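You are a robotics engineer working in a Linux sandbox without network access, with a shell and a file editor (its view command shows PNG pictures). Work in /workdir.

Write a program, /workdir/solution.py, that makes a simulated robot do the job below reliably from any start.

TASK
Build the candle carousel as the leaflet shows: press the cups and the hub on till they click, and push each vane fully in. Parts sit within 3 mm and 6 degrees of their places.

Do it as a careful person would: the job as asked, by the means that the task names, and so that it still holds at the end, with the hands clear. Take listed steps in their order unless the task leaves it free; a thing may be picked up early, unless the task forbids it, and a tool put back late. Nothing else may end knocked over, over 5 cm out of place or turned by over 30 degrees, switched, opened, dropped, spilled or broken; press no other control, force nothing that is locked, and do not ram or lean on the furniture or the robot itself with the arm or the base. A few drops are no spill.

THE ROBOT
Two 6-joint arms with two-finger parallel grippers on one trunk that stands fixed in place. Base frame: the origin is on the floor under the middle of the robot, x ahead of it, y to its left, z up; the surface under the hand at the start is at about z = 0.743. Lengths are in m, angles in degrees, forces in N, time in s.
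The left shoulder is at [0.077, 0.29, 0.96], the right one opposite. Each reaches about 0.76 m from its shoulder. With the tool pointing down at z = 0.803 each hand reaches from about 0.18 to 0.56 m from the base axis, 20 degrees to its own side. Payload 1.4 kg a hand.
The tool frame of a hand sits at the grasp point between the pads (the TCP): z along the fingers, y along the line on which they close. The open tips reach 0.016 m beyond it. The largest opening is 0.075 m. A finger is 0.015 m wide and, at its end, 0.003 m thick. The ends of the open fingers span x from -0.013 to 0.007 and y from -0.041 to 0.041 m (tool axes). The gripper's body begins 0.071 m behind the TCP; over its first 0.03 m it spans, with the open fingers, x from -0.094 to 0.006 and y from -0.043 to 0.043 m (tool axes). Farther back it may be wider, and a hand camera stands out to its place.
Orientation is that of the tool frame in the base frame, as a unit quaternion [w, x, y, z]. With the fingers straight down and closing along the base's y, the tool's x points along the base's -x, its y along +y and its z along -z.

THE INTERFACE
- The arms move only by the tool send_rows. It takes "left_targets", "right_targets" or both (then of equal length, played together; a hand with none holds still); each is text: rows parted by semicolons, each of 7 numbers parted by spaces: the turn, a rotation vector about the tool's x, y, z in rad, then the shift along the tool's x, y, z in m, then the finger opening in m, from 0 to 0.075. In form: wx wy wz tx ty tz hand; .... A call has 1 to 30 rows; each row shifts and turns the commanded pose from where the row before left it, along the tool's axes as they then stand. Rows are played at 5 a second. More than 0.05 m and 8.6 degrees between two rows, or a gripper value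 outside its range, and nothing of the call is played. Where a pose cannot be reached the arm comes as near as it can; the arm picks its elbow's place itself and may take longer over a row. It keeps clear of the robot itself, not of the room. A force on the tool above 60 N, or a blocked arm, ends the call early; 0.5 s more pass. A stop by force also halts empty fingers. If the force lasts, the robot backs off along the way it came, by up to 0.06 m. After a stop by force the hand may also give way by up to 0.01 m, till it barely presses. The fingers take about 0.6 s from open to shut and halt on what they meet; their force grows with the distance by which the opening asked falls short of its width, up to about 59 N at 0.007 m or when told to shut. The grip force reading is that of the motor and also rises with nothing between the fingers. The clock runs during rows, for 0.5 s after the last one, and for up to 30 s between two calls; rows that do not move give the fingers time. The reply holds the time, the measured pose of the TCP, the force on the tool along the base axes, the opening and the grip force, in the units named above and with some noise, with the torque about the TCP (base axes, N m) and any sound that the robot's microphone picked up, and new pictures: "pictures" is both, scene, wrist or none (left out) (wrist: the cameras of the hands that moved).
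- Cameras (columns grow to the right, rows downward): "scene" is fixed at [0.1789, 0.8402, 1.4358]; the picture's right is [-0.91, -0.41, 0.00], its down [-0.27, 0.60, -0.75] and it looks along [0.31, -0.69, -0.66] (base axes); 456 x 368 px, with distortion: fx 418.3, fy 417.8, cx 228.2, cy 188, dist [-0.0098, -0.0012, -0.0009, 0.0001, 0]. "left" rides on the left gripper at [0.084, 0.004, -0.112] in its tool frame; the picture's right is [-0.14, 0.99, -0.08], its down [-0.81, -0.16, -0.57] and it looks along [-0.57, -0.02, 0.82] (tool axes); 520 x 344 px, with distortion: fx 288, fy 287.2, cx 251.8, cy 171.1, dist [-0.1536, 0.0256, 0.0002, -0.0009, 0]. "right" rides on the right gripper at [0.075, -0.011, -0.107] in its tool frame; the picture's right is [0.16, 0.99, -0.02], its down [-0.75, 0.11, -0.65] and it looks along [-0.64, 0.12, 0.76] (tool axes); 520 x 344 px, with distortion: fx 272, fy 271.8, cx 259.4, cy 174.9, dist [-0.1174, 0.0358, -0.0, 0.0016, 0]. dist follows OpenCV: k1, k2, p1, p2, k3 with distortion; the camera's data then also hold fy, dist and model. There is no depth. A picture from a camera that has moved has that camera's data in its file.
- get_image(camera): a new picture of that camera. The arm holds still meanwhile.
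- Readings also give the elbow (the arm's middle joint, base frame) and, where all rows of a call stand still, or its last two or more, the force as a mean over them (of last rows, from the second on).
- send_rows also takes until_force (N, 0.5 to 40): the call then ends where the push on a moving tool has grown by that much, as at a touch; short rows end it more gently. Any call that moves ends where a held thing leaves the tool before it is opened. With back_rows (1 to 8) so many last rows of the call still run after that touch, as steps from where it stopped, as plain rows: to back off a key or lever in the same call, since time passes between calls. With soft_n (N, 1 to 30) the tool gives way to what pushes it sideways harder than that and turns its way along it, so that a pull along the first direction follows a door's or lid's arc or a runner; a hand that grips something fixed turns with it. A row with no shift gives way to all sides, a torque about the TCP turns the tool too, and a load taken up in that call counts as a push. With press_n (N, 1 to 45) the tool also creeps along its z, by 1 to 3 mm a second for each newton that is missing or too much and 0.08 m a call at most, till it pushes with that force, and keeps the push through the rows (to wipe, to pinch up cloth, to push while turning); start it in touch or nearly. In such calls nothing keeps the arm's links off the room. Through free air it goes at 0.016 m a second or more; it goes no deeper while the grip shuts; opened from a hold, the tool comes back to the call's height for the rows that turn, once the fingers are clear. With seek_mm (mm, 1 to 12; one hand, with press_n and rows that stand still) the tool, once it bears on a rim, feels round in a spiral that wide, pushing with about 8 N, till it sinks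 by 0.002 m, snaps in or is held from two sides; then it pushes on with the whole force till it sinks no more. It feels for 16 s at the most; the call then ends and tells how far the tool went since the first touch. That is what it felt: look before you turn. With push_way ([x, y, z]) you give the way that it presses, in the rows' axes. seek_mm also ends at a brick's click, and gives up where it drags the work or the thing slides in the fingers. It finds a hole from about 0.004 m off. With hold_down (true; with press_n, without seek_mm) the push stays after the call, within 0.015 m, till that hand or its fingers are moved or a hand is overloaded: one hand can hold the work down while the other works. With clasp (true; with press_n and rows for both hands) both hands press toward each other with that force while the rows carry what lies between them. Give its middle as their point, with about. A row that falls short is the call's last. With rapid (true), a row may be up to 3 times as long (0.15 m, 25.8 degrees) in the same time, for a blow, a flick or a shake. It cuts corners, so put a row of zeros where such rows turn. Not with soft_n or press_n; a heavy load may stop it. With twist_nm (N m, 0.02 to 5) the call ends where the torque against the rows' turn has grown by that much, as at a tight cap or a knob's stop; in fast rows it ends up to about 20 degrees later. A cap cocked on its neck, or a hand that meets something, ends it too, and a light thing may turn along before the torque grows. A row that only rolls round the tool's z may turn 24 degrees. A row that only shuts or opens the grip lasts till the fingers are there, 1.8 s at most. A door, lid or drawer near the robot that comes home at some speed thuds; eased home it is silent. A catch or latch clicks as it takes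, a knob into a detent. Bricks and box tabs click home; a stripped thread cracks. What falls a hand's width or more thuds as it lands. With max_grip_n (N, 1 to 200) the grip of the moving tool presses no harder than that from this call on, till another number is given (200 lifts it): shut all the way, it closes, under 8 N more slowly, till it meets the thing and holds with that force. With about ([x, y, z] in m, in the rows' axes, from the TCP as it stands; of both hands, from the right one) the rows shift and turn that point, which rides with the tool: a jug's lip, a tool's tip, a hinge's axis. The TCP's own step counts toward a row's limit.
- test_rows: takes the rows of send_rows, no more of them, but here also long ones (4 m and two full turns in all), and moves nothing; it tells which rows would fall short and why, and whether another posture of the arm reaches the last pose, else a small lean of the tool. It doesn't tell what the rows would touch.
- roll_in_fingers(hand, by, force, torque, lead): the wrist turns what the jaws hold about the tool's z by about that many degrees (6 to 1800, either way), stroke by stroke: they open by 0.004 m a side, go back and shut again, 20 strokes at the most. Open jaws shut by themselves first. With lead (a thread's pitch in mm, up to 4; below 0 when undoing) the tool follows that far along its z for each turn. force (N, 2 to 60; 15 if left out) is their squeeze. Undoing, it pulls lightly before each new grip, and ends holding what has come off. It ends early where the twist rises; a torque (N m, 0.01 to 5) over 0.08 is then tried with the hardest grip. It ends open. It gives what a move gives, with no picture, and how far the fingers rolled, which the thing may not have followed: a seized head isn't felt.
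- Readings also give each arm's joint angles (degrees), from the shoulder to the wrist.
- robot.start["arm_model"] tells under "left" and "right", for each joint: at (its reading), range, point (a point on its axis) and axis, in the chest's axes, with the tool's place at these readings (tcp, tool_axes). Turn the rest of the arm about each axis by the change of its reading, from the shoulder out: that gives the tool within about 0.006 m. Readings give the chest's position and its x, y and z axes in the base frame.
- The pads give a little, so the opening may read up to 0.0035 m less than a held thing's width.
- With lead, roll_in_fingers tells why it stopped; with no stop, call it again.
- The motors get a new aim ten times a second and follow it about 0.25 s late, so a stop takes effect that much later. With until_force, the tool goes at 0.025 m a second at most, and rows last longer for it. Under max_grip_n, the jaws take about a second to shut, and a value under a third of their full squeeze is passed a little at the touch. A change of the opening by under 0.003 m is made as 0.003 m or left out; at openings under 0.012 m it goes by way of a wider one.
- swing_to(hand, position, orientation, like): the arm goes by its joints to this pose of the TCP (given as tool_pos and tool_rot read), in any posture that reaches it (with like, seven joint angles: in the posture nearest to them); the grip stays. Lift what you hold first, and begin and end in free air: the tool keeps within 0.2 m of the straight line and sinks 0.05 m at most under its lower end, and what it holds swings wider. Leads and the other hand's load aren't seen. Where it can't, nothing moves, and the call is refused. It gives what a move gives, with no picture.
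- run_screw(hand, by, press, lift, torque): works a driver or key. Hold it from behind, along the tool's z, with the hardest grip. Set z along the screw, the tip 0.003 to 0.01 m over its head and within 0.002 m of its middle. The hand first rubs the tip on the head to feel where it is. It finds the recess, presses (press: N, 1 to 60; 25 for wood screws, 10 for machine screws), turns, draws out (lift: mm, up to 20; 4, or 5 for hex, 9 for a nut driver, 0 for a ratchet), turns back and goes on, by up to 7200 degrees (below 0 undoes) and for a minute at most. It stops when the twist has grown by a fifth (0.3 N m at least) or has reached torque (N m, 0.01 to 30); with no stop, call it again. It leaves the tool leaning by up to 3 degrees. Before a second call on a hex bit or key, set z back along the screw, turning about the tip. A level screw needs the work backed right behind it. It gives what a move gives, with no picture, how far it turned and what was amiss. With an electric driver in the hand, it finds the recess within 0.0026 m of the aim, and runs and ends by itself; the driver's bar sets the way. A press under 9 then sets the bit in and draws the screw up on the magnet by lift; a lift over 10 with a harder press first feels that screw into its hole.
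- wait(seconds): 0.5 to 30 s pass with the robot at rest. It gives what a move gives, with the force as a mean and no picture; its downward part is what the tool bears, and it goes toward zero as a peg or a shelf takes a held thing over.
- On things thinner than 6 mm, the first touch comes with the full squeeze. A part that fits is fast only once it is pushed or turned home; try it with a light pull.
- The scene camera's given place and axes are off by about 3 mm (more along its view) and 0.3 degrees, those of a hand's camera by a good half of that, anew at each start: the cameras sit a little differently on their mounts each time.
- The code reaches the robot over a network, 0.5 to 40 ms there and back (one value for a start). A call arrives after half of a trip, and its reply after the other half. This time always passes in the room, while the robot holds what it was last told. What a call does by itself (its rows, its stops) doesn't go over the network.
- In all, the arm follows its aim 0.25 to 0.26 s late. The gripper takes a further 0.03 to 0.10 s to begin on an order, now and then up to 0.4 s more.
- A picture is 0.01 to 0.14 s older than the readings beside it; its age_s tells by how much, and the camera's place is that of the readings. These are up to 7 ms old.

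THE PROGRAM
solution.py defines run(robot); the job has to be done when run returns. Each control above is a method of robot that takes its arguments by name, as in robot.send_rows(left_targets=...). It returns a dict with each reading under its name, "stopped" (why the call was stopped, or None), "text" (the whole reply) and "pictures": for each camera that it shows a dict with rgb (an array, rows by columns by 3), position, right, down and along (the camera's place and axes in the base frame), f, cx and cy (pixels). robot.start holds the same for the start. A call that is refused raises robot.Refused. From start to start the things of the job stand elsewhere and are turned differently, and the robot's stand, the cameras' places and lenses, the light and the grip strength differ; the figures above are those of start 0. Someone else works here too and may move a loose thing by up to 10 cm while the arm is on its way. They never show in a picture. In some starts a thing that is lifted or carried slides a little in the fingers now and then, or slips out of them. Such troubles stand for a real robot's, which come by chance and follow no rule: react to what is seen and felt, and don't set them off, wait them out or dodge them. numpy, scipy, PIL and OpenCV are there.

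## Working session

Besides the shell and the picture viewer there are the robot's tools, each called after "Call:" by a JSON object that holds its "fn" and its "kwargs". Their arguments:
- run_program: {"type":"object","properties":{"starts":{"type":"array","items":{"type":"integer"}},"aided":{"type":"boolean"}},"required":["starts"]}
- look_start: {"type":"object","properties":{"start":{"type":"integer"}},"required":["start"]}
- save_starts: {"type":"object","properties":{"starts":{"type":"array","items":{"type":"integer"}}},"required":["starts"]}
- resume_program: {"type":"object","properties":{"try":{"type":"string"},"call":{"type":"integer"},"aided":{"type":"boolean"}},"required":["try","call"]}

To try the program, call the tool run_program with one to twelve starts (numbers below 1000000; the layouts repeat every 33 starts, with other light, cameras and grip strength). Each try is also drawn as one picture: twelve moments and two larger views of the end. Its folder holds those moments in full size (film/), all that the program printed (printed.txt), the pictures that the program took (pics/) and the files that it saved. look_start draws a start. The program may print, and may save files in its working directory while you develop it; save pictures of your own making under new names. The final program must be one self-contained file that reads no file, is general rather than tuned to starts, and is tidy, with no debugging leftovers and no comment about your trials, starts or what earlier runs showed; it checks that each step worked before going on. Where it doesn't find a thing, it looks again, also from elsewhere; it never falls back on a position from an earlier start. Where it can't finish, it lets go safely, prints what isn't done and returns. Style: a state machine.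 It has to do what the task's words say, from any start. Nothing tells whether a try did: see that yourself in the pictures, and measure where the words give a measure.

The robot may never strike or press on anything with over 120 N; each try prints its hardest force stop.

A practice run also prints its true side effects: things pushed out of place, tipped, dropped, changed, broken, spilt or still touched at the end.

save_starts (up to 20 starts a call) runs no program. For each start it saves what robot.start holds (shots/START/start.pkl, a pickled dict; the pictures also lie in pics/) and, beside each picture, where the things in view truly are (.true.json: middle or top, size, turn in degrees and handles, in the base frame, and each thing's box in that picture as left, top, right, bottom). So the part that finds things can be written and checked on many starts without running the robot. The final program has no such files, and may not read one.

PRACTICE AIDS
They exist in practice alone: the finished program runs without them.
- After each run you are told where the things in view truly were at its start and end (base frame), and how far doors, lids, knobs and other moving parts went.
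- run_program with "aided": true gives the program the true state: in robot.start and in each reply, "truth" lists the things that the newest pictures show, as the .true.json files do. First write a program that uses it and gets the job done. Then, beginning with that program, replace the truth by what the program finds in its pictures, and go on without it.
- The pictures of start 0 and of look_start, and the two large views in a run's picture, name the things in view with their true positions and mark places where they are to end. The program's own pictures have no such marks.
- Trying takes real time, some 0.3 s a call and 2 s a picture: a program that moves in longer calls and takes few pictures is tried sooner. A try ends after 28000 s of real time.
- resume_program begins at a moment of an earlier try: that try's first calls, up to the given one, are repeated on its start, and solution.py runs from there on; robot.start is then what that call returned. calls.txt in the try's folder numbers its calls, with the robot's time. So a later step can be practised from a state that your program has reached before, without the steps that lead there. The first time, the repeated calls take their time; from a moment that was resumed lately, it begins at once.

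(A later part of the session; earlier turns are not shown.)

```bash
cd /workdir; sed -n 1,420p src/i_task.py
```

```text
# ---------------------------------------------------------------------------
# The state machine. Each state is a method that returns the next state.
# ---------------------------------------------------------------------------

PATIENCE = 10
MOST_JOBS = 110
MOST_TOURS = 4
MOST_PRODS = 8
LIGHT_PUSH = 1.5


class Builder:
    def __init__(self, robot):
        self.bench = Bench(robot)
        self.planner = Planner(self.bench)
        self.job, self.arm, self.part = None, None, None
        self.seat, self.spin, self.watched, self.caught = None, None, [], False
        self.setbacks, self.jobs, self.misses, self.tours, self.prods = 0, 0, 0, 0, 0
        self.slack, self.proud = [], []

    def run(self):
        state = self.survey
        while state:
            try:
                state = state()
            except Setback as setback:
                print(f"Setback in '{state.__name__}': {setback}")
                self.setbacks += 1
                state = None if state == self.finish else self.recover if self.setbacks < PATIENCE + 3 else self.finish
        undone = [f"{count} x {kind} not fitted" for kind, count in self.bench.undone().items()]
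        undone += [f"a {part.kind} is not fully home" for part in self.proud]
        print(f"Not done: {', '.join(undone)}." if undone else "The carousel is built.")

    def go_on(self):
        return self.carry if self.arm and self.arm.held else self.choose

    # Looking and choosing

    def survey(self):
        bench = self.bench
        self.tours += 1
        if self.tours > MOST_TOURS:
            self.setbacks, bench.unseen_height = max(self.setbacks, PATIENCE), 0.0
            return self.go_on()
        overview = Overview(bench.tour(8 * DEG * (self.tours > 1)))
        if bench.foot:
            bench.find_foot(overview)
        else:
            bench.get_bearings(overview)
        if not bench.foot or bench.foot in bench.astray():
            return self.survey
        for kind, fitting in FITTINGS.items():
            while len(bench.all(kind)) < fitting.count and bench.trace(kind, overview):
                pass
        bench.unseen_height = 0.0
        return self.go_on()

    def search(self):
        """Find a part that is not where it was, with the hands kept above it wherever it may be."""
        bench, part, views = self.bench, self.bench.astray()[0], []
        place = np.array([*part.middle()[:2], bench.table])
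        bench.unseen_height = np.ptp(np.concatenate([member.skin() for member in part.family()])[:, 2])
        if part is bench.foot:
            self.planner.site = None
        else:
            bench.parts.remove(part)
        for arm in bench.arms:
            bench.rise(arm, max(bench.table + bench.unseen_height + 0.05 - arm.tool[2, 3], 0))
        for arm in bench.nearest_arms(place):
            views += bench.look_around(arm, place, 0.3, (60, 60, 60))
            overview = Overview(views, place[:2] - 0.25, place[:2] + 0.25)
            bench.miss(part)
            if bench.find_foot(overview) if part is bench.foot else bench.trace(part.kind, overview):
                bench.unseen_height = 0.0
                return self.search if bench.astray() else self.go_on()
        return self.survey

    def choose(self):
        bench = self.bench
        kind = bench.next_kind()
        self.jobs += 1
        if self.jobs > MOST_JOBS or self.setbacks >= PATIENCE:
            return self.finish
        if bench.astray():
            return self.search
        if not kind and not self.slack:
            return self.audit
        self.planner.whim, bench.daring = min(0.3 * self.setbacks, 1.0), 0.0
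        self.job = self.planner.prod(self.slack) if self.slack else None
        if not self.job and not bench.loose(kind):
            return self.survey if kind else self.finish
        self.job = self.job or bench.dare(self.planner.next_job, kind)
        if not self.job:
            bench.miss(bench.loose(kind)[0])
            raise Setback(f"no way to fit a {kind}")
        self.arm, self.part = self.job.arm, self.job.part
        self.seat, self.misses, self.watched = self.job.goal if self.job.manner == "carry" else None, 0, []
        return self.prod if self.job.manner == "prod" else self.approach

    # Taking and moving a part

    def approach(self):
        bench, arm, part, grip = self.bench, self.arm, self.part, self.job.grip
        bench.rest(arm.other)
        arm.spread()
        views = bench.look_at(arm, (part.pose @ grip.tool)[:3, 3], distance=0.22) if not part.seat else []
        bench.confirm(part, views, 4)
        arm.opening = grip.opening
        bench.move(arm, part.pose @ grip.tool @ BACK)
        views.append(bench.look(arm))
        bench.confirm(part, views, 3)
        arm.glide(part.pose @ grip.tool @ between(np.eye(4), BACK, 0.4))
        views.append(arm.look())
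        bench.confirm(part, views, 2)
        arm.settle(part.pose @ grip.tool)
        return {"rake": self.rake, "twirl": self.twirl}.get(self.job.manner, self.grasp)

    def grasp(self):
        arm, part = self.arm, self.part
        if self.job.grip.sink:
            arm.glide(nudged(part.pose @ self.job.grip.tool, -self.job.grip.sink * EZ), 2 * MM)
        arm.shut(self.job.grip.squeeze)
        self.take()
        return self.lift if self.job.manner == "carry" else self.slide

    def take(self):
        """Make sure that the fingers have closed on the part."""
        arm, part = self.arm, self.part
        if not -5.5 * MM < arm.width - self.job.grip.width < 4 * MM or self.empty():
            self.bench.miss(part)
            raise Setback(f"the fingers closed to {arm.width / MM:.0f} mm, which does not suit the {part.kind}")
        arm.held, arm.hold = part, inverse(arm.tool) @ part.pose

    def empty(self):
        return self.arm.width < 0.3 * self.job.grip.width

    def slide(self):
        """Move the foot just clear of the table, since the fingers slip round its needle while it drags."""
        arm, height = self.arm, self.arm.tool[2, 3]
        path = arm.calibration.posture(pose(6 * MM * EZ) @ line(self.part.pose, self.job.goal, 6 * MM) @ inverse(arm.hold))[0]
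        for pull in np.outer(range(1, 10), EZ):
            arm.follow(path[[0, 0]], pull)
            if arm.tool[2, 3] > height + 3.5 * MM:
                break
        arm.follow(path, pull)
        arm.follow(path[[-1, -1]], pull / 2)
        arm.settle(self.job.goal @ inverse(arm.hold), 2 * MM, 3)
        return self.release

    def twirl(self):
        """Turn the spindle by a light and brief grip, since fitted vanes creep outward while it is touched."""
        arm = self.arm
        arm.shut(LIGHT_SQUEEZE, 1)
        self.take()
        arm.follow(arm.calibration.posture(line(self.part.pose, self.job.goal, 20 * MM)[1:] @ inverse(arm.hold))[0])
        return self.release

    def rake(self):
        """Draw a vane nearer by its far edge, pressing down so that the slanting fingers do not ride up over it."""
        arm, (stroke, end) = self.arm, self.job.goal
        path = line(arm.tool, nudged(arm.tool, stroke + (HOOK_ROOM + 8 * MM) * unit(stroke)), 5 * MM)[1:]
        arm.follow(arm.calibration.posture(path)[0], LIGHT_PUSH * np.tan(tilt_of(arm.tool)) * EZ)
        self.part.pose = end
        return self.release

    def prod(self):
        """Push vanes home. Any touch shakes the others outward while it lasts, so the touches are few and brief."""
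        self.prods += 1
        for prods in self.job.goal:
            self.bench.rest(prods[0].arm.other)
            leads = []
            for arm, vane, start, stroke in prods:
                arm.opening = 0.0
                self.bench.move(arm, start @ BACK)
                arm.settle(start, 2 * MM)
                leads.append(arm.leads(arm.calibration.posture(pose([stroke, stroke, stroke + 15 * MM * vane.seat.outward]) @ start)[0]))
            prods[0].arm.drive(*leads)
            for arm, vane, _, _ in prods:
                vane.pose = vane.seat.pose
                self.slack.remove(vane)
                self.withdraw(arm)
        return self.choose if self.slack else self.audit

    def lift(self):
        self.arm.glide(nudged(self.arm.tool, 20 * MM * EZ), 6 * MM)
        self.bench.rise(self.arm, 0.07)
        return self.carry

    def check_hold(self, views):
        """See how the part sits in the fingers; it may have slid or turned between the pads."""
        arm, part = self.arm, self.part
        if self.empty():
            raise Setback(f"the {part.kind} has left the fingers")
        trials, above = [], part.skin()[:, 2].max() - carry(arm.tool, PINCH)[2]
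        for sunk, doubt in [(0, 2), *itertools.product(np.arange(0, max(above, MM), 18 * MM)[:3], [6])]:
            trial = Part(part.kind, nudged(part.pose, -sunk * EZ), part.scale)
            ways = freedoms((doubt, 1.5, doubt), np.multiply((1.5, doubt, 1.5), self.job.grip.swivels), axes=arm.tool[:3, :3])
            trials.append((0.04 * len(trials) - fit({trial: ways}, views, self.bench.besides(part))[0], trial))
        part.pose = cheapest(trials).pose
        arm.hold = inverse(arm.tool) @ part.pose

    def carry(self):
        bench, arm, part = self.bench, self.arm, self.part
        self.check_hold([bench.look(arm)])
        bench.rest(arm.other)
        grips = [self.job.grip._replace(tool=inverse(arm.hold), cost=0)]
        cost, _, self.spin = seating(bench.space(arm), self.seat, grips)
        if cost >= NEVER or self.misses > 3 or self.setbacks >= PATIENCE:
            way = bench.dare(self.planner.way_down, arm, grips)
            if not way:
                raise Setback(f"no place for the {part.kind}")
            self.seat, self.spin = way
            self.setbacks += 1
        else:
            bench.check()
        bench.move(arm, self.over_seat(self.seat.depth + HOVER))
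        return self.sight if self.seat.base else self.set_down

    def set_down(self):
        self.check_hold([self.arm.look()])
        self.arm.settle(self.over_seat(10 * MM), 2 * MM)
        self.arm.glide(self.over_seat(-3 * MM), 2 * MM)
        return self.release

    # Fitting it

    def over_seat(self, out):
        """The tool's pose with the part this far out of its seat."""
        return nudged(self.seat.pose @ self.spin, out * self.seat.outward) @ inverse(self.arm.hold)

    def way_left(self):
        """How far the part is out of its seat. Under a push the arm gives more than its motors tell."""
        return self.seat.way_left(self.part) + GIVE * self.arm.pushing

    def sight(self):
        bench, arm, base = self.bench, self.arm, self.seat.base
        views = [bench.look(arm)]
        bench.check()
        self.caught, arm.claims = False, [arm.calibration.posture(self.over_seat(0))[0]]
        try:
            watching = bench.look_at(arm.other, self.seat.entrance, views + self.watched[-1:], 0.17, 25 * DEG, [self.seat.outward])
        finally:
            arm.claims = []
        self.watched += watching
        views += watching
        self.check_hold(views)
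        if self.part.kind in ("candle", "fir"):
            fit({bench.foot: freedoms((3, 3, 1), (0, 0, 2))}, views, bench.besides(bench.foot), 1.5 * MM)
        if base.kind == "hub" or self.part.kind == "fir":
            follow_turn(base, views, bench.besides(base))
        if fit({base: freedoms((3, 3, 2), (0, 0, 2))}, views, bench.besides(base), 1.5 * MM)[0] < 0.3:
            bench.miss(base)
        bench.check()
        return self.align

    def measure(self, base_doubt, doubt):
        """Fit the part and its base to the pictures of both hands. Tells how well the part shows."""
        arm, part, base = self.arm, self.part, self.seat.base
        views = [arm.look()] + ([arm.other.look()] if self.watched else [])
        ways = {base: freedoms((base_doubt, base_doubt, 1), (0, 0, 0.3 if base.kind == "foot" else base_doubt)),
                part: freedoms([doubt] * 3, [doubt * self.job.grip.swivels] * 3)}
        scores = fit(ways, views, self.bench.parts + self.bench.arms, 1.5 * MM)
        arm.hold = inverse(arm.tool) @ part.pose if arm.held else arm.hold
        return scores[1]

    def align(self):
        """Bring the part close over the mouth of its seat. Each fit starts from the same hold, so that errors do not add up."""
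        arm, part, seat, hold = self.arm, self.part, self.seat, self.arm.hold
        for clearance in (12, 5, 4, 4):
            arm.settle(self.over_seat(seat.depth + clearance * MM), (0.6 + 0.1 * clearance) * MM, 3)
            expected, part.pose = part.place - seat.mouth, arm.tool @ hold
            if self.measure(1.5, 1.5) < 0.25:
                raise Setback(f"the {part.kind} does not show over its seat")
            if clearance < 10 and length(part.place - seat.mouth - expected) < 1.2 * MM:
                break
        arm.settle(self.over_seat(seat.depth + 3 * MM), 0.6 * MM)
        if self.way_left() > seat.depth + 15 * MM:
            self.bench.miss(seat.base)
        self.bench.check()
        arm.sounds = ""
        return self.insert

    def sway(self):
        """How far the part follows when it is drawn from side to side under a light push."""
        aside, places = ring(self.arm.bearing(self.part.place) + 90 * DEG), []
        for shifts in ((3, 6, 8), (5, 2, -1, -4, -6, -8), (0, 0)):
            self.arm.rub(self.over_seat(self.seat.depth), -LIGHT_PUSH * EZ, np.outer(shifts, aside * MM))
            places.append(self.part.place @ aside)
        return places[0] - places[1]

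    def rub(self):
        shifts = strokes(5 * MM, 20, 0) if self.part.kind == "vane" else strokes(8.5 * MM, 50, 0.15)
        self.arm.rub(self.over_seat(self.way_left()), -LIGHT_PUSH * self.seat.outward, shifts @ self.seat.axes)

    def has_caught(self):
        """A cup hardly sinks before it clicks, but its stud keeps it from swaying. The hub gives way to a vane that has not gone in."""
        if self.part.kind == "cup":
            return self.sway() < 9 * MM
        if self.part.kind == "vane":
            self.measure(3, 0.5)
        return self.way_left() < self.seat.depth - 4 * MM

    def insert(self):
        """Bring the part into the mouth of its seat, rubbing it about if it comes to stand on the rim."""
        for rubbing in (False, True):
            if rubbing:
                self.rub()
            self.arm.glide(self.over_seat(max(self.seat.depth - (8 + 3 * rubbing) * MM, -2 * MM * rubbing)), 1.5 * MM)
            self.caught = self.has_caught()
            if self.caught:
                return self.slide_in if self.part.kind == "vane" else self.lower
        return self.back_out

    def slide_in(self):
        self.arm.glide(self.over_seat(-3 * MM), 2 * MM)
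        self.measure(3, 0.5)
        if self.way_left() > 5 * MM:
            self.rub()
            self.measure(3, 0.5)
        if self.way_left() > 10 * MM:
            return self.back_out
        self.arm.glide(self.over_seat(self.way_left() + MM), 1.5 * MM)
        return self.release

    def lower(self):
        arm, part = self.arm, self.part
        part.pose = nudged(part.pose, (self.seat.mouth - part.place) * (1, 1, 0))
        arm.hold = inverse(arm.tool) @ part.pose
        out = self.way_left()
        while out > 0 and self.way_left() < out + 3 * MM:
            out = max(out - 6 * MM, 0)
            arm.glide(self.over_seat(out), 2 * MM)
        return self.press

    def is_home(self):
        if FITTINGS[self.part.kind].clicks:
            return "snap" in self.arm.sounds or "click" in self.arm.sounds
        return self.way_left() < 3.4 * MM

    def work_in(self, force):
        """Push on the part, and rock it if that is not enough. Tells how far it went."""
        arm, before = self.arm, self.way_left()
        steady = min(force, arm.lasting_push(arm.posture))
        surge = np.interp(range(10), (3, 5, 6, 8), (steady, force, force, steady))
        for forces, rocking in (([steady] * 3, 0), (surge, np.clip(0.025 * force, 0.15, 0.3 + 0.2 * min(self.misses, 2))), ([steady] * 2, 0)):
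            arm.push(self.over_seat(max(self.way_left(), 0)), forces, rocking)
            if self.is_home() and not rocking:
                break
        return before - self.way_left()

    def press(self):
        if FITTINGS[self.part.kind].clicks:
            self.watched = []
            self.bench.rest(self.arm.other)
        for force in (5, 12, 20, 28, 35, 42, 48, 54) if FITTINGS[self.part.kind].clicks else (4, 7, 12, 18):
            while self.work_in(force) > 4 * MM and not self.is_home():
                pass
            if self.is_home():
                self.arm.ease()
                return self.release
        self.arm.ease()
        return self.back_out

    def base_clings(self, rise):
        """Whether a light base has come along with the part that was raised off it."""
        base = self.seat.base
        trial, views = Part(base.kind, base.pose, base.scale), [self.arm.look()]
        for doubt in (0.4 * rise / MM, 1.5):
            share = fit({trial: freedoms((3, 3, doubt), (doubt / 3, doubt / 3, 1))}, views, self.bench.besides(base))[0]
        return share > 0.4 and (trial.seats[base.seats.index(self.seat)].mouth - self.seat.mouth)[2] > rise / 2

    def back_out(self):
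        """Draw the part out for a new try, unless it sits on its pin and only has to be pressed again."""
        arm, seat, clicks = self.arm, self.seat, FITTINGS[self.seat.kind].clicks
        print(f"The {self.part.kind} did not go home; trying again.")
        self.misses += 1
        if clicks and self.caught and (self.is_home() or self.misses % 3 and self.has_caught()):
            return self.press
        if clicks and self.way_left() < seat.depth + 3 * MM:
            self.measure(5, 0.5)
            start = arm.tool
            arm.glide(nudged(start, (seat.depth + 7 * MM) * EZ), 1.5 * MM)
            self.caught = self.base_clings(arm.tool[2, 3] - start[2, 3])
            if self.caught:
                arm.glide(start, 1.5 * MM)
                return self.lower if self.misses < PATIENCE else self.finish
        self.caught = False
        arm.glide(nudged(arm.tool, (seat.depth + HOVER - self.way_left()) * seat.outward), 2 * MM)
        return self.sight if self.misses < 4 else self.carry

    def release(self):
        self.let_go(self.arm)
        if self.seat and self.seat.base:
            return self.inspect
        return self.audit if self.part.kind == "hub" and self.part.riders() else self.review

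    def let_go(self, arm):
        arm.held = None
        if arm.opening == 0 and arm.width > 2 * MM:
            arm.fingers(arm.width + min(self.job.grip.room + MM, 14 * MM))
        self.withdraw(arm)

    def withdraw(self, arm):
        for share in (1, 0.6, 0.3):
            away = arm.tool @ between(np.eye(4), BACK, share)
            if arm.reaches(away, 0):
                arm.glide(away, 6 * MM)
                return

    # Checking

    def review(self):
        """See where a part has come to stand that was set down, slid or turned."""
        bench, arm, part = self.bench, self.arm, self.part
        if self.seat:
            part.pose, part.shifts = self.seat.pose @ self.spin, part.shifts + 1
        views = [arm.look()]
        arm.spread()
```

```bash
cd /workdir; sed -n 420,520p src/i_task.py
```

```text
        arm.spread()
        views += bench.look_at(arm, part.middle(), views, 0.22, 35 * DEG)
        follow_turn(part, views, bench.parts)
        bench.confirm(part, views, 4)
        return self.choose

    def inspect(self):
        """See whether the part has stayed in its seat with the fingers off it."""
        bench, part, seat = self.bench, self.part, self.seat
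        if part.kind != "vane":
            part.pose = seat.pose @ self.spin
        if self.measure(2.5, 2.5) < 0.3 and not FITTINGS[part.kind].clicks:
            bench.confirm(part, bench.look_around(self.arm, part.middle(), 0.2, (50, 35)), 3)
        elif self.way_left() > 4 * MM and part.kind in ("candle", "spindle", "fir"):
            if self.misses < 4:
                return self.regrip
            self.proud.append(part)
        part.seat, seat.part, part.pose = seat, part, seat.pose @ self.spin
        self.setbacks, self.tours, self.prods = 0, 1, 0
        print(f"A {part.kind} is fitted.")
        return self.audit if part.kind == "vane" else self.roll_call if bench.next_kind() == "hub" else self.choose

    def regrip(self):
        arm = self.arm
        arm.settle(self.part.pose @ inverse(arm.hold))
        arm.shut(self.job.grip.squeeze)
        arm.held = self.part
        return self.back_out

    def audit(self):
        """Look the fan over. Vanes that are close to falling out are pushed back at once, and at the end all are pushed home."""
        bench, hub = self.bench, self.bench.all("hub")[0]
        bench.measure_fan(hub)
        vanes, touches_ahead = hub.riders(), 1 if bench.undone() else 2
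        self.proud = [part for part in self.proud if part.kind != "vane"] + [vane for vane in vanes if creep_of(vane) > 3 * MM]
        self.slack = [vane for vane in vanes if creep_of(vane) > max(10 * MM - touches_ahead * bench.looseness(vane), 5 * MM)]
        if self.prods >= (3 if bench.undone() else MOST_PRODS):
            self.slack = []
        elif not bench.undone() and not self.slack and max(map(creep_of, vanes)) > (2.1 + 0.12 * self.prods) * MM:
            self.slack = vanes
        bench.check()
        return self.choose if bench.undone() or self.slack else self.roll_call

    def roll_call(self):
        """Make sure that the candles and firs still stand in their seats, before the fan is built over them and after."""
        bench, foot = self.bench, self.bench.foot
        views = [view for arm in bench.arms for view in bench.look_around(arm, foot.place + 0.06 * EZ, 0.3, (35, 35))]
        hubs = [(hub, hub.pose) for hub in bench.all("hub")]
        fit({foot: freedoms((8, 8, 1), (0, 0, 4))}, views, bench.besides(foot))
        follow_turn(bench.all("spindle")[0], views, bench.parts)
        for hub, at in hubs:
            hub.pose = at
        for part in bench.all("candle") + bench.all("fir"):
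            trial, showing = Part(part.kind, part.pose, part.scale), bench.showing(part, views)
            if showing and fit({trial: freedoms((3, 3, 1), (1, 1, 1))}, showing, bench.besides(part))[0] < 0.3:
                bench.unseat(part)
        bench.check()
        return self.choose if bench.undone() else self.finish

    # Setbacks and the end

    def recover(self):
        bench, arm = self.bench, self.arm
        for each in bench.arms:
            each.relax()
        if arm and arm.held and self.empty():
            bench.miss(arm.held)
            arm.held = None
        if arm and arm.held and self.seat:
            if self.seat.base and length(self.part.place - self.seat.mouth) < self.seat.depth + 15 * MM:
                return self.back_out
            self.misses += 1
            bench.rise(arm, HOVER)
        elif arm:
            self.arm = None
            self.let_go(arm)
        return self.survey if not bench.foot else self.search if bench.astray() else self.go_on()

    def finish(self):
        for arm in self.bench.arms:
            if arm.held:
                arm.relax()
                self.bench.rise(arm, min(self.bench.table + 7 * MM - arm.held.skin()[:, 2].min(), 0))
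                self.let_go(arm)
        for arm in self.bench.arms:
            self.bench.rest(arm)


def run(robot):
    Builder(robot).run()
```

```bash
cd /workdir; cat src/h_jobs.py
```

```text
# ---------------------------------------------------------------------------
# Choosing the next job. Costs are rough measures of risk; 1 is about one more grip.
# ---------------------------------------------------------------------------

FULL_SQUEEZE, TAPER_SQUEEZE, LIGHT_SQUEEZE = 200, 15, 5
Job = namedtuple("Job", "manner arm part grip goal")
Prod = namedtuple("Prod", "arm vane start stroke")


class Grip(namedtuple("Grip", "tool width cost squeeze room sink swivels", defaults=[FULL_SQUEEZE, 18 * MM, 0.0, True])):
    """A way to hold a part. The tool's pose is in the part's frame; from there it may sink onto the support."""

    @property
    def opening(self):
        return self.width + self.room


# For each round part: the fingertips' height and reach past the axis, the width there (all in mm), a cost, and the
# squeeze. Tapered parts shoot out of a hard grip.
GRIP_PLACES = {
    "foot": [(32, 6, 5.4, 0, FULL_SQUEEZE)],
    "cup": [(18.5, 2, 23, 0, FULL_SQUEEZE)],
    "candle": [(26, 7, 18, 0, FULL_SQUEEZE), (48, 3, 18, 0.6, FULL_SQUEEZE)],
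    "spindle": [(130, 8, 18, 0, FULL_SQUEEZE)],
    "fir": [(9, 3, 29, 0, FULL_SQUEEZE), (26.5, 3, 24.2, 1.5, TAPER_SQUEEZE), (39.5, 3, 17, 2.0, TAPER_SQUEEZE)],
    "hub": [(31.5, 3, 22, 0, FULL_SQUEEZE)],
}
PITCHES = np.array([-55, -40, -25, 5, 13, 21, 29, 37, 45, 52, 58, 63, 68]) * DEG
# The height and the width at which a fallen part is taken from any side.
WAISTS = {"cup": (13.5, 36), "candle": (42, 18), "spindle": (110, 18), "fir": (17, 29), "hub": (39, 22)}
SPINS = turn(EZ, np.arange(24) * 15 * DEG)
SHUT_TIPS = np.concatenate([HAND_PIECES[0].skin(MM) * (1, way, 1) for way in (1, -1)])
FINGER_FACES = [((-9, 0, 7), (-24, 0, 19)), ((6.6, 0, 7), (24, 0, -1)), ((-1, 4, 7), (0, 24, 4)), ((-1, -4, 7), (0, -24, 4))]
BACK = pose(-45 * MM * EZ)
HOVER = 32 * MM
HOOK_ROOM = 4.5 * MM
FIRM_PUSH = 46
NEVER = 99.0
REGRIP = 2.5


def vane_grips(scale, yaw, along=86, width=43.5, most_lean=32):
    """Grips across a vane, by default where it is widest, the hand looking toward the heading yaw."""
    return [Grip(hand_pose(np.array((along * scale, 0, 3 + 3 * abs(lean))) * MM, yaw, lean) @ pose(np.array((-2.5 - 4 * lean, 0, -16)) * MM),
                 width * scale * MM, 4 * (lean - 8 * DEG) ** 2 - 0.03 * width, room=9 * MM, sink=8 * MM)
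            for lean in np.arange(-16, most_lean + 1, 8) * DEG]


def body_grips(kind, scale):
    return [Grip(hand_pose(EZ * (height * scale + past * np.cos(pitch) + 4 * abs(np.sin(pitch))) * MM, 0, pitch)
                 @ pose((-3 * MM, 0, (past - 16) * MM)), width * scale * MM, cost + abs(pitch - 30 * DEG) / (100 * DEG), squeeze)
            for height, past, width, cost, squeeze in GRIP_PLACES[kind] for pitch in PITCHES]


def grips_of(kind, scale):
    """The grips with which a part can be fitted. A cup tips under a hard push unless both fingertips stand flat on its dish."""
    if kind == "vane":
        return vane_grips(scale, np.pi)
    if kind == "cup":
        return [Grip(hand_pose((14 * scale + 2) * MM * EZ, 0, lean) @ pose(np.array((-2.5 - 20 * lean, 0, -16)) * MM),
                     23 * scale * MM, (lean / (5 * DEG)) ** 2, FULL_SQUEEZE, 7 * MM, 8 * MM, False) for lean in np.array([0, 3, 5]) * DEG]
    return body_grips(kind, scale)


def spare_grips(part):
    """Further grips, for moving a part that stands or lies awkwardly."""
    if part.kind == "vane":
        return vane_grips(part.scale, 0) + [grip for yaw in (0, np.pi) for grip in vane_grips(part.scale, yaw, 12, 16, 48)]
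    height, width = np.multiply(WAISTS[part.kind], part.scale * MM)
    return body_grips(part.kind, part.scale) * (part.kind == "cup") + [
        Grip(hand_pose(height * EZ, 0, pitch) @ pose((-2 * MM, 0, -12 * MM)), width, REGRIP, room=12 * MM)
        for pitch in np.arange(-180, 180, 8) * DEG if part.fallen and abs(abs(pitch) - tilt_of(part.pose)) < 55 * DEG]


def hooks_of(vane, pull):
    """The ways to set the fingertips behind a vane's long edge, each with the pose into which it turns the vane.

    Both tips side by side set that edge square to the pull; shut and sideways they reach farther.
    """
    side, hooks = -np.sign(vane.pose[:3, 1] @ pull), []
    edge = pose(np.array((74, 19.4 * side, 0)) * vane.scale * MM, EZ * side * 102.3 * DEG)
    square = pose((vane.pose @ edge)[:3, 3], EZ * heading(-pull))
    for pitch, roll in itertools.product(np.arange(20, 61, 5) * DEG, (0, -90 * DEG, 90 * DEG)):
        tool = hand_pose((0, 14 * MM * side, -6 * MM), 0, pitch, roll) @ pose(-FINGER_TIP[0] + 4.5 * MM * EX * bool(roll))
        points = carry(tool, SHUT_TIPS)
        tool = square @ nudged(tool, (HOOK_ROOM - points[abs(points[:, 2]) < 2 * MM, 0].min()) * EX)
        hooks.append((Grip(inverse(vane.pose) @ tool, 0.0, pitch + abs(roll), room=24 * MM * (not roll)),
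                      vane.pose if roll else square @ inverse(edge)))
    return hooks


def prods_of(vane, looseness):
    """Poses that set a face of the shut fingers before the outer end of a fitted vane, their costs, and the stroke that pushes it in.

    A drooping vane jams unless its end is lifted on the way.
    """
    seat, run_up = vane.seat, min(creep_of(vane) + 2 * looseness, 14 * MM) + 8 * MM
    way = 0.5 * EZ - seat.outward
    start = pose(carry(seat.pose, 0.1 * vane.scale * EX) - 3 * MM * EZ - run_up * way, EZ * heading(seat.outward))
    (rolls, leans, yaws), tools = combinations(range(-90, 91, 15), (4, -12), (0, 20, -20)) * DEG, []
    for point, normal in FINGER_FACES:
        face, across = pose(np.multiply(point, MM)), unit(np.cross(EZ, normal))
        face[:3, :3] = np.c_[-unit(np.array(normal)), across, unit(np.cross(across, normal))]
        tools.append(start @ turn(EZ, yaws) @ turn(EY, leans) @ turn(EX, -rolls) @ inverse(face))
    costs = (rolls + 0.2) ** 2 + 0.7 * (yaws != 0) + 0.9 * (leans < 0)
    return np.concatenate(tools), np.tile(costs, len(tools)), (run_up + 7 * MM) * way


def clear_of_each_other(prods):
    (centres, radii), (others, sizes) = (prod.arm.balls_at(prod.arm.calibration.posture(prod.start)[0]) for prod in prods)
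    return (length(centres[:, None] - others) - radii[:, None] - sizes).min() > ARM_GAP + 35 * MM


def fewest_touches(vanes, touches, looseness):
    """The cheapest sequence of touches, each a cost and one or two prods, that serves the vanes as far as they can be reached.

    Each touch shakes the vanes that were served before it, so the loosest vane comes last.
    """
    if not vanes:
        return 0, []
    last = max(vanes, key=looseness)
    cost, rest = fewest_touches([vane for vane in vanes if vane is not last], touches, looseness)
    choices = [(cost + 25, rest)]
    for extra, prods in touches:
        others = [vane for vane in vanes if all(vane is not prod.vane for prod in prods)]
        if last not in others and len(others) + len(prods) == len(vanes):
            cost, rest = fewest_touches(others, touches, looseness)
            choices.append((cost + extra + 3 + 2 * max(map(looseness, others), default=0) / MM, rest + [prods]))
    return min(choices, key=lambda choice: choice[0])


def easiest(space, tools, costs, way_out, to_see=None, pressing=False, limit=NEVER):
    """Of tool poses to work in, come to and leave again: the cost and the number of the best."""
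    arm = space.arm
    postures, margins = zip(*(arm.calibration.posture(poses) for poses in (tools, tools @ BACK, pose(way_out) @ tools)))
    postures, margin = np.array(postures), np.min(margins, 0)
    costs = costs + (postures[0, :, 4:] ** 2) @ (0.5, 0.1) + np.clip(1 - margin / (10 * DEG), 0, 1) + NEVER * (margin < 1.5 * DEG)
    if pressing:
        costs = costs + (np.maximum(FIRM_PUSH - arm.lasting_push(postures[0]), 0) / 12) ** 2
    least, best = NEVER, 0
    for number in np.argsort(costs):
        if costs[number] >= min(least, limit):
            break
        gap = space.gaps(postures[:, number], 10 * MM).min()
        cost = costs[number] + (10 * MM - gap) / (4 * MM) + NEVER * (gap < 2 * MM)
        if cost < least and to_see is not None:
            cost += space.hidden(to_see, tools[number])
        if pressing and cost < least:
            posture = postures[0, number]
            cost += 3 * (not space.allows(posture - arm.calibration.values[0] + np.outer((10, 22, 34, FIRM_PUSH), arm.bend(posture))))
        if cost < least:
            least, best = cost, number
    return least, best


def spins_of(kind):
    return SPINS[:1] if kind == "vane" else SPINS


def seating(space, seat, grips, limit=NEVER):
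    """The best of the grips for bringing a part onto a seat: cost, grip, and the part's turn on the seat."""
    grips, spins = [grip for grip in grips if grip.cost < NEVER] or grips, spins_of(seat.kind)
    tools = np.concatenate([nudged(seat.pose, 3 * MM * EZ * (not seat.base)) @ spins @ grip.tool for grip in grips])
    shut = ROOT_SKIN[ROOT_SKIN[:, 2] < -20 * MM] + EY * min(grip.width for grip in grips) / 2
    space.load(max(grip.opening for grip in grips)).add(np.r_[shut, shut * (1, -1, 1)])
    cost, number = easiest(space, tools, np.repeat([grip.cost for grip in grips], len(spins)), seat.outward * (seat.depth + HOVER),
                           seat.entrance, bool(seat.base) and FITTINGS[seat.kind].clicks, limit)
    return cost, grips[number // len(spins)], spins[number % len(spins)]


def cheapest(options):
    cost, choice = min(options, key=lambda option: option[0], default=(NEVER, None))
    return choice if cost < NEVER else None


class Planner:
    def __init__(self, bench):
        self.bench, self.site, self.whim = bench, None, 0.0

    def varied(self, grips):
        """After setbacks the costs are shaken, so that the same thing is not tried again and again."""
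        return [grip._replace(cost=grip.cost + self.whim * self.bench.random.random()) for grip in grips]

    def pickings(self, arm, part, at=None, without=(), spare=()):
        """Each grip, turned round the part as suits the arm best, with the cost of taking the part that way."""
        space, spins, found = self.bench.space(arm, [part, *without], True), spins_of(part.kind), []
        for grip in self.varied([*grips_of(part.kind, part.scale), *spare]):
            tools = (part.pose if at is None else at) @ spins @ grip.tool
            cost, number = easiest(space.load(grip.opening), tools, grip.cost + 2 * abs(tools[:, 2, 1]), 20 * MM * EZ)
            found.append(grip._replace(tool=spins[number] @ grip.tool, cost=cost))
        return found

    def choose_site(self):
        """Where the foot should stand: near both arms, clear of the vanes, with few parts in its way there."""
        bench, foot = self.bench, self.bench.foot
        small = bench.loose("cup", "candle", "spindle", "fir", "hub")
        sites = np.r_[[foot.place[:2]], grid((0.36, -0.25), (0.7, 0.2), 0.01)]
        paths = np.linspace(foot.place[:2], sites, 12)
        fixed = cKDTree(bench.points([*foot.family(), *small])[:, :2]).query(paths)[0]
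        costs = NEVER * ((bench.inside(sites) < 0.07) | (fixed.min(0) < min(0.125 * bench.scale, fixed[0, 0] - MM)))
        costs += 0.7 * (length(sites - sites[0]) > 0) + length(sites - sites[0])
        costs += sum(self.obstructs(part, paths) for part in small)
        reaches = np.array([length(sites - shoulder(side)[:2]) for side in SIDES])
        costs += (np.maximum(reaches.min(0) - 0.45, 0) / 0.03) ** 2 + ((np.maximum(reaches - 0.52, 0) / 0.06) ** 2).sum(0)
        for vane in bench.loose("vane"):
            costs += (np.maximum(0.3 - length(sites - vane.middle()[:2]), 0) / 0.04) ** 2
        return sites[costs.argmin()]

    def obstructs(self, part, paths):
        """For each path of the foot, whether it comes closer to the part than is safe."""
        gaps = cKDTree(part.skin()[::4, :2]).query(paths)[0] - 0.112 * self.bench.scale
        return gaps.min(0) < np.minimum(10 * MM, gaps[0] - MM)

    def spots(self, part, near):
        """Free places on the table for a part, with costs; those at a handy distance from the given arms are cheap."""
        bench = self.bench
        places, skin = grid((0.26, -0.5), (0.66, 0.5), 0.01), SKINS[part.kind] - SKINS[part.kind].mean(0)
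        radius = length(skin[:, :2 + part.fallen]).max() * part.scale
        room = cKDTree(bench.points([part])[::3, :2]).query(places)[0] - radius
        lane = np.linspace(bench.foot.place[:2], bench.foot.place[:2] if self.site is None else self.site, 12)
        room = np.minimum(room, cKDTree(lane).query(places)[0] - 0.125 * bench.scale - radius)
        costs = np.maximum(0.06 - room, 0) / 0.03 + NEVER * ((room < 0.015) | (bench.inside(places) < min(radius, 0.04)))
        costs += sum((abs(length(places - shoulder(arm.side)[:2]) - 0.42) / 0.12) ** 2 for arm in near)
        for _ in range(8):
            place = places[costs.argmin()]
            if costs.min() < NEVER:
                yield costs.min(), np.array([*place, bench.table])
            costs = costs + NEVER * (length(places - place) < 0.05)

    def berths(self, part, arm, taker):
        """Seats on the table, with costs. A fallen part that cannot be stood up at once is laid crosswise before the taker."""
        tilts = [tilt for tilt in RESTING_TILTS[part.kind] if tilt * DEG < tilt_of(part.pose) + 25 * DEG or part is arm.held]
        for (cost, place), (stage, tilt) in itertools.product(self.spots(part, {arm, taker}), enumerate(tilts)):
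            for yaw in (100, 140, 180, 220, 260) if part.kind == "vane" else (100, 260) if tilt else (0,):
                at = pose(place, EZ * (taker.bearing(place) + yaw * DEG)) @ resting_pose(part.kind, tilt * DEG, part.scale)
                yield cost + 2 * REGRIP * stage, Seat(part.kind, None, at)

    def way_down(self, arm, grips):
        """A berth for the part in the hand, and its turn there. If the hand has no room over the table, it lets go a little above."""
        space = self.bench.space(arm)
        for drop in (0, 4 * MM, 9 * MM):
            berths = [(extra, Seat(berth.kind, None, nudged(berth.pose, drop * EZ))) for extra, berth in self.berths(arm.held, arm, arm)]
            ways = [(extra, berth, *seating(space, berth, grips)) for extra, berth in berths]
            way = cheapest((extra + cost, (berth, spin)) for extra, berth, cost, _, spin in ways if drop or tilt_of(berth.pose) < DEG)
            if way:
                return way
        return None

    def shift(self, part, taker=None):
        """Jobs, with costs, that put the part on a free spot, which the taker reaches if there is one."""
        least = NEVER
        for arm in self.bench.arms:
            grips, space = self.pickings(arm, part, spare=spare_grips(part)), self.bench.space(arm, [part], True)
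            for extra, berth in self.berths(part, arm, taker or arm) if min(grip.cost for grip in grips) < NEVER else ():
                cost, grip, _ = seating(space, berth, grips, least - extra)
                if cost + extra < least:
                    spare = spare_grips(part) if tilt_of(berth.pose) > DEG else ()
                    again = min(grip.cost for grip in self.pickings(taker or arm, part, berth.pose, spare=spare))
                    if again < (NEVER if spare else REGRIP - 1):
                        least = min(least, cost + extra + max(again, 0))
                        yield cost + extra + max(again, 0), Job("carry", arm, part, grip, berth)

    def unblock(self, part):
        """Jobs that take away a neighbour which keeps the hands from the part."""
        for other in self.bench.loose("cup", "candle", "spindle", "fir", "hub"):
            if other is not part and length(other.place - part.place) < 0.25:
                if min(grip.cost for arm in self.bench.arms for grip in self.pickings(arm, part, without=[other])) < NEVER:
                    yield from self.shift(other)

    def slide(self, part, goal, manner="slide", grips=None, arms=None):
        """Jobs that move the part to the goal without lifting it."""
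        path, spins = line(part.pose, goal, 0.03), spins_of(part.kind)
        for arm in arms or self.bench.arms:
            start, way = (self.bench.space(arm, without, True) for without in ([part], part.family()))
            for grip in self.varied(grips or grips_of(part.kind, part.scale)):
                tools = path[:, None] @ spins @ grip.tool
                postures, margins = (np.array(column) for column in zip(*map(arm.calibration.posture, tools)))
                costs = grip.cost + postures[-1, :, 4:] ** 2 @ (0.5, 0.1) + NEVER * (margins.min(0) < 3 * DEG)
                costs += NEVER * ~arm.reaches(tools[-1] @ BACK)
                for number in np.flatnonzero(costs < NEVER):
                    costs[number] += NEVER * (way.load(grip.opening).gaps(postures[1:, number], 6 * MM).min() < 4 * MM)
                cost, number = easiest(start.load(grip.opening), tools[0], costs, 0 * EZ)
                yield cost, Job(manner, arm, part, grip._replace(tool=spins[number] @ grip.tool), goal)

    def spin(self, part, angle):
        """Jobs that turn the part by the angle, or by as much of it as one grip can."""
        angle /= np.ceil(abs(angle) / (91 * DEG))
        for share in (1, 0.5):
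            for cost, job in self.slide(part, part.pose @ turn(EZ, share * angle), "twirl" if part.seat else "slide"):
                yield cost / share + 1 / share, job

    def rake(self, vane, arm):
        """Jobs that draw a vane to where the arm can take it, along the rails if it lies on them."""
        frame, first, last = self.bench.rails
        pull, farthest = unit((shoulder(arm.side) - vane.middle()) * (1, 1, 0)), 0.1
        if vane.place[2] > self.bench.table + 0.6 * RAIL_HEIGHT:
            toward = np.sign(pull @ frame[:3, 1])
            pull, farthest = toward * frame[:3, 1], toward * ((last if toward > 0 else first) - carry(inverse(frame), vane.place)[1])
        others = cKDTree(np.concatenate([part.skin()[::3] for part in self.bench.parts if part is not vane]))
        hooks = [(hook, left) for hook, left in hooks_of(vane, pull) if arm.reaches(vane.pose @ hook.tool)]
        for distance in np.arange(0.005, farthest + 0.012, 0.01) if abs(vane.pose[:3, 1] @ pull) > 0.7 else ():
            stroke, again = distance * pull, {}
            for hook, left in hooks:
                end = nudged(left, stroke)
                if (hook.room or 0.02 < distance < 0.06) and others.query(carry(end, SKINS["vane"][::5] * vane.scale))[0].min() > 8 * MM:
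                    if hook.room not in again:
                        again[hook.room] = min(REGRIP + 0.5, *(grip.cost for grip in self.pickings(arm, vane, end)))
                    for cost, job in self.slide(vane, nudged(vane.pose, stroke), "rake", [hook], [arm]):
                        yield cost + 2 * again[hook.room] - 2 * distance, job._replace(goal=(stroke, end))

    def touches(self, vanes):
        """The ways to push one of the vanes in with one hand, or two of them against each other with both hands, with costs."""
        singles = []
        for arm in self.bench.arms:
            space = self.bench.space(arm, (), True).load(0)
            for vane in vanes:
                tools, costs, stroke = prods_of(vane, self.bench.looseness(vane))
                costs = costs + self.whim * self.bench.random.random(len(costs)) + NEVER * ~arm.reaches(pose(stroke) @ tools)
                cost, number = easiest(space, tools, costs, 0 * EZ)
                singles += [(cost, Prod(arm, vane, tools[number], stroke))] if cost < NEVER else []
        return [(cost, [prod]) for cost, prod in singles] + [
            (cost + more + 0.5 * one.vane.seat.outward @ two.vane.seat.outward + 4 * self.whim, [one, two])
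            for (cost, one), (more, two) in itertools.combinations(singles, 2)
            if one.arm is not two.arm and one.vane.seat.outward @ two.vane.seat.outward < 0 and clear_of_each_other([one, two])]

    def prod(self, vanes):
        """The job that pushes these vanes home, or else one that turns them into better reach."""
        hub, least, best = vanes[0].seat.base, np.inf, None
        start, risk = hub.pose, REGRIP + 30 * (max(map(creep_of, hub.riders())) > 9 * MM)
        for angle in np.array([0, 15, -15, 30, -30, 60, -60, 90]) * DEG:
            effort = bool(angle) * risk + abs(angle)
            if effort + 1.5 * len(vanes) < least:
                hub.pose = start @ turn(EZ, angle)
                cost, touches = fewest_touches(vanes, self.touches(vanes), self.bench.looseness)
                hub.pose = start
                if touches and effort + cost < least:
                    job = cheapest(self.spin(hub, angle)) if angle else Job("prod", None, hub, None, touches)
                    least, best = (effort + cost, job) if job else (least, best)
        return best

    def fetch(self, parts, arm):
        """Jobs that bring one of the parts to where the arm can take it well."""
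        jobs = [option for part in parts for option in self.shift(part, arm)]
        jobs += [option for part in parts if part.kind == "vane" for option in self.rake(part, arm)]
        return jobs if cheapest(jobs) else [option for part in parts for option in self.unblock(part)]

    def best_turn(self, table, seats, arm, grips, limit):
        """The cost of seating a part with one of the grips, if below the limit, and the turn that the table needs first."""
        start, least, best = table.pose, NEVER, 0
        step = 360 if FITTINGS[seats[0].kind].count == 1 else 90 if table is self.bench.foot else 15
        for angle in np.outer(np.arange(0, 181, step), (DEG, -DEG)).ravel()[1:]:
            effort = bool(angle) + abs(angle) / (180 * DEG)
            if effort + min(grip.cost for grip in grips) < min(least, limit) - 0.2:
                table.pose = start @ turn(EZ, angle)
                space = self.bench.space(arm, (), True)
                cost = effort + min(seating(space, seat, grips, min(least, limit) - effort)[0] for seat in seats)
                if cost < min(least, limit) - 0.2:
                    least, best = cost, angle
        table.pose = start
        return least, best

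    def options(self, kind, parts):
        """Costs of the ways to fit one of these parts, each with a function that gives its first job."""
        bench, seats, found, pickings = self.bench, self.bench.free_seats(kind), [], {}
        table = bench.foot if kind == "candle" else seats[0].base
        for arm in bench.arms:
            space, pickings[arm] = bench.space(arm, (), True), [self.pickings(arm, part) for part in parts]
            for (part, grips), seat in itertools.product(zip(parts, pickings[arm]), seats):
                cost, grip, _ = seating(space, seat, grips)
                found.append((cost, lambda job=Job("carry", arm, part, grip, seat): job))
        for arm in bench.arms:
            grips = [min(alike, key=lambda grip: grip.cost) for alike in zip(*pickings[arm])]
            cost, angle = self.best_turn(table, seats, arm, grips, min(cost for cost, _ in found))
            job = cheapest(self.spin(table, angle)) if angle else None
            found += [(cost, lambda job=job: job)] if job else []
        regrip, limit = REGRIP * (1 + min(part.shifts for part in parts)), min(cost for cost, _ in found)
        handy = [grip._replace(cost=max(grip.cost, 0) + regrip) for grip in grips_of(kind, bench.scale)]
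        return found + [(self.best_turn(table, seats, arm, handy, limit)[0], lambda arm=arm: cheapest(self.fetch(parts, arm)))
                        for arm in bench.arms]

    def next_job(self, kind):
        bench, foot = self.bench, self.bench.foot
        if self.site is None:
            self.site = self.choose_site()
        if bench.loose("spindle") and length(self.site - foot.place[:2]) > 15 * MM:
            lane = np.linspace(foot.place[:2], self.site, 12)
            blocking = [part for part in bench.loose("cup", "candle", "spindle", "fir", "hub") if self.obstructs(part, lane)]
            moves = [option for part in blocking for option in self.shift(part)]
            # On its way the foot is turned, so that a gap between the candles will face the nearer arm.
            toward = min((shoulder(side)[:2] - self.site for side in SIDES), key=length)
            angle = wrap(heading(toward) - heading(foot.pose[:3, 0]) - 45 * DEG, 90 * DEG)
            goal = nudged(foot.pose, [*(self.site - foot.place[:2]), 0], EZ * angle)
            job = cheapest(moves if blocking else self.slide(foot, goal))
            if job:
                return job
        self.site = foot.place[:2]
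        groups = [bench.loose(kind)]
        if kind == "vane":
            # The row beside the carousel goes first, before fitted vanes hang over it.
            gaps = [abs((vane.middle() - foot.place) @ bench.rails[0][:3, 0]) for vane in groups[0]]
            groups.insert(0, [vane for vane, gap in zip(groups[0], gaps) if gap < min(gaps) + 0.06])
        plans = (plan for parts in groups for cost, plan in sorted(self.options(kind, parts), key=lambda option: option[0]) if cost < NEVER)
        return next(filter(None, (plan() for plan in plans)), None)
```

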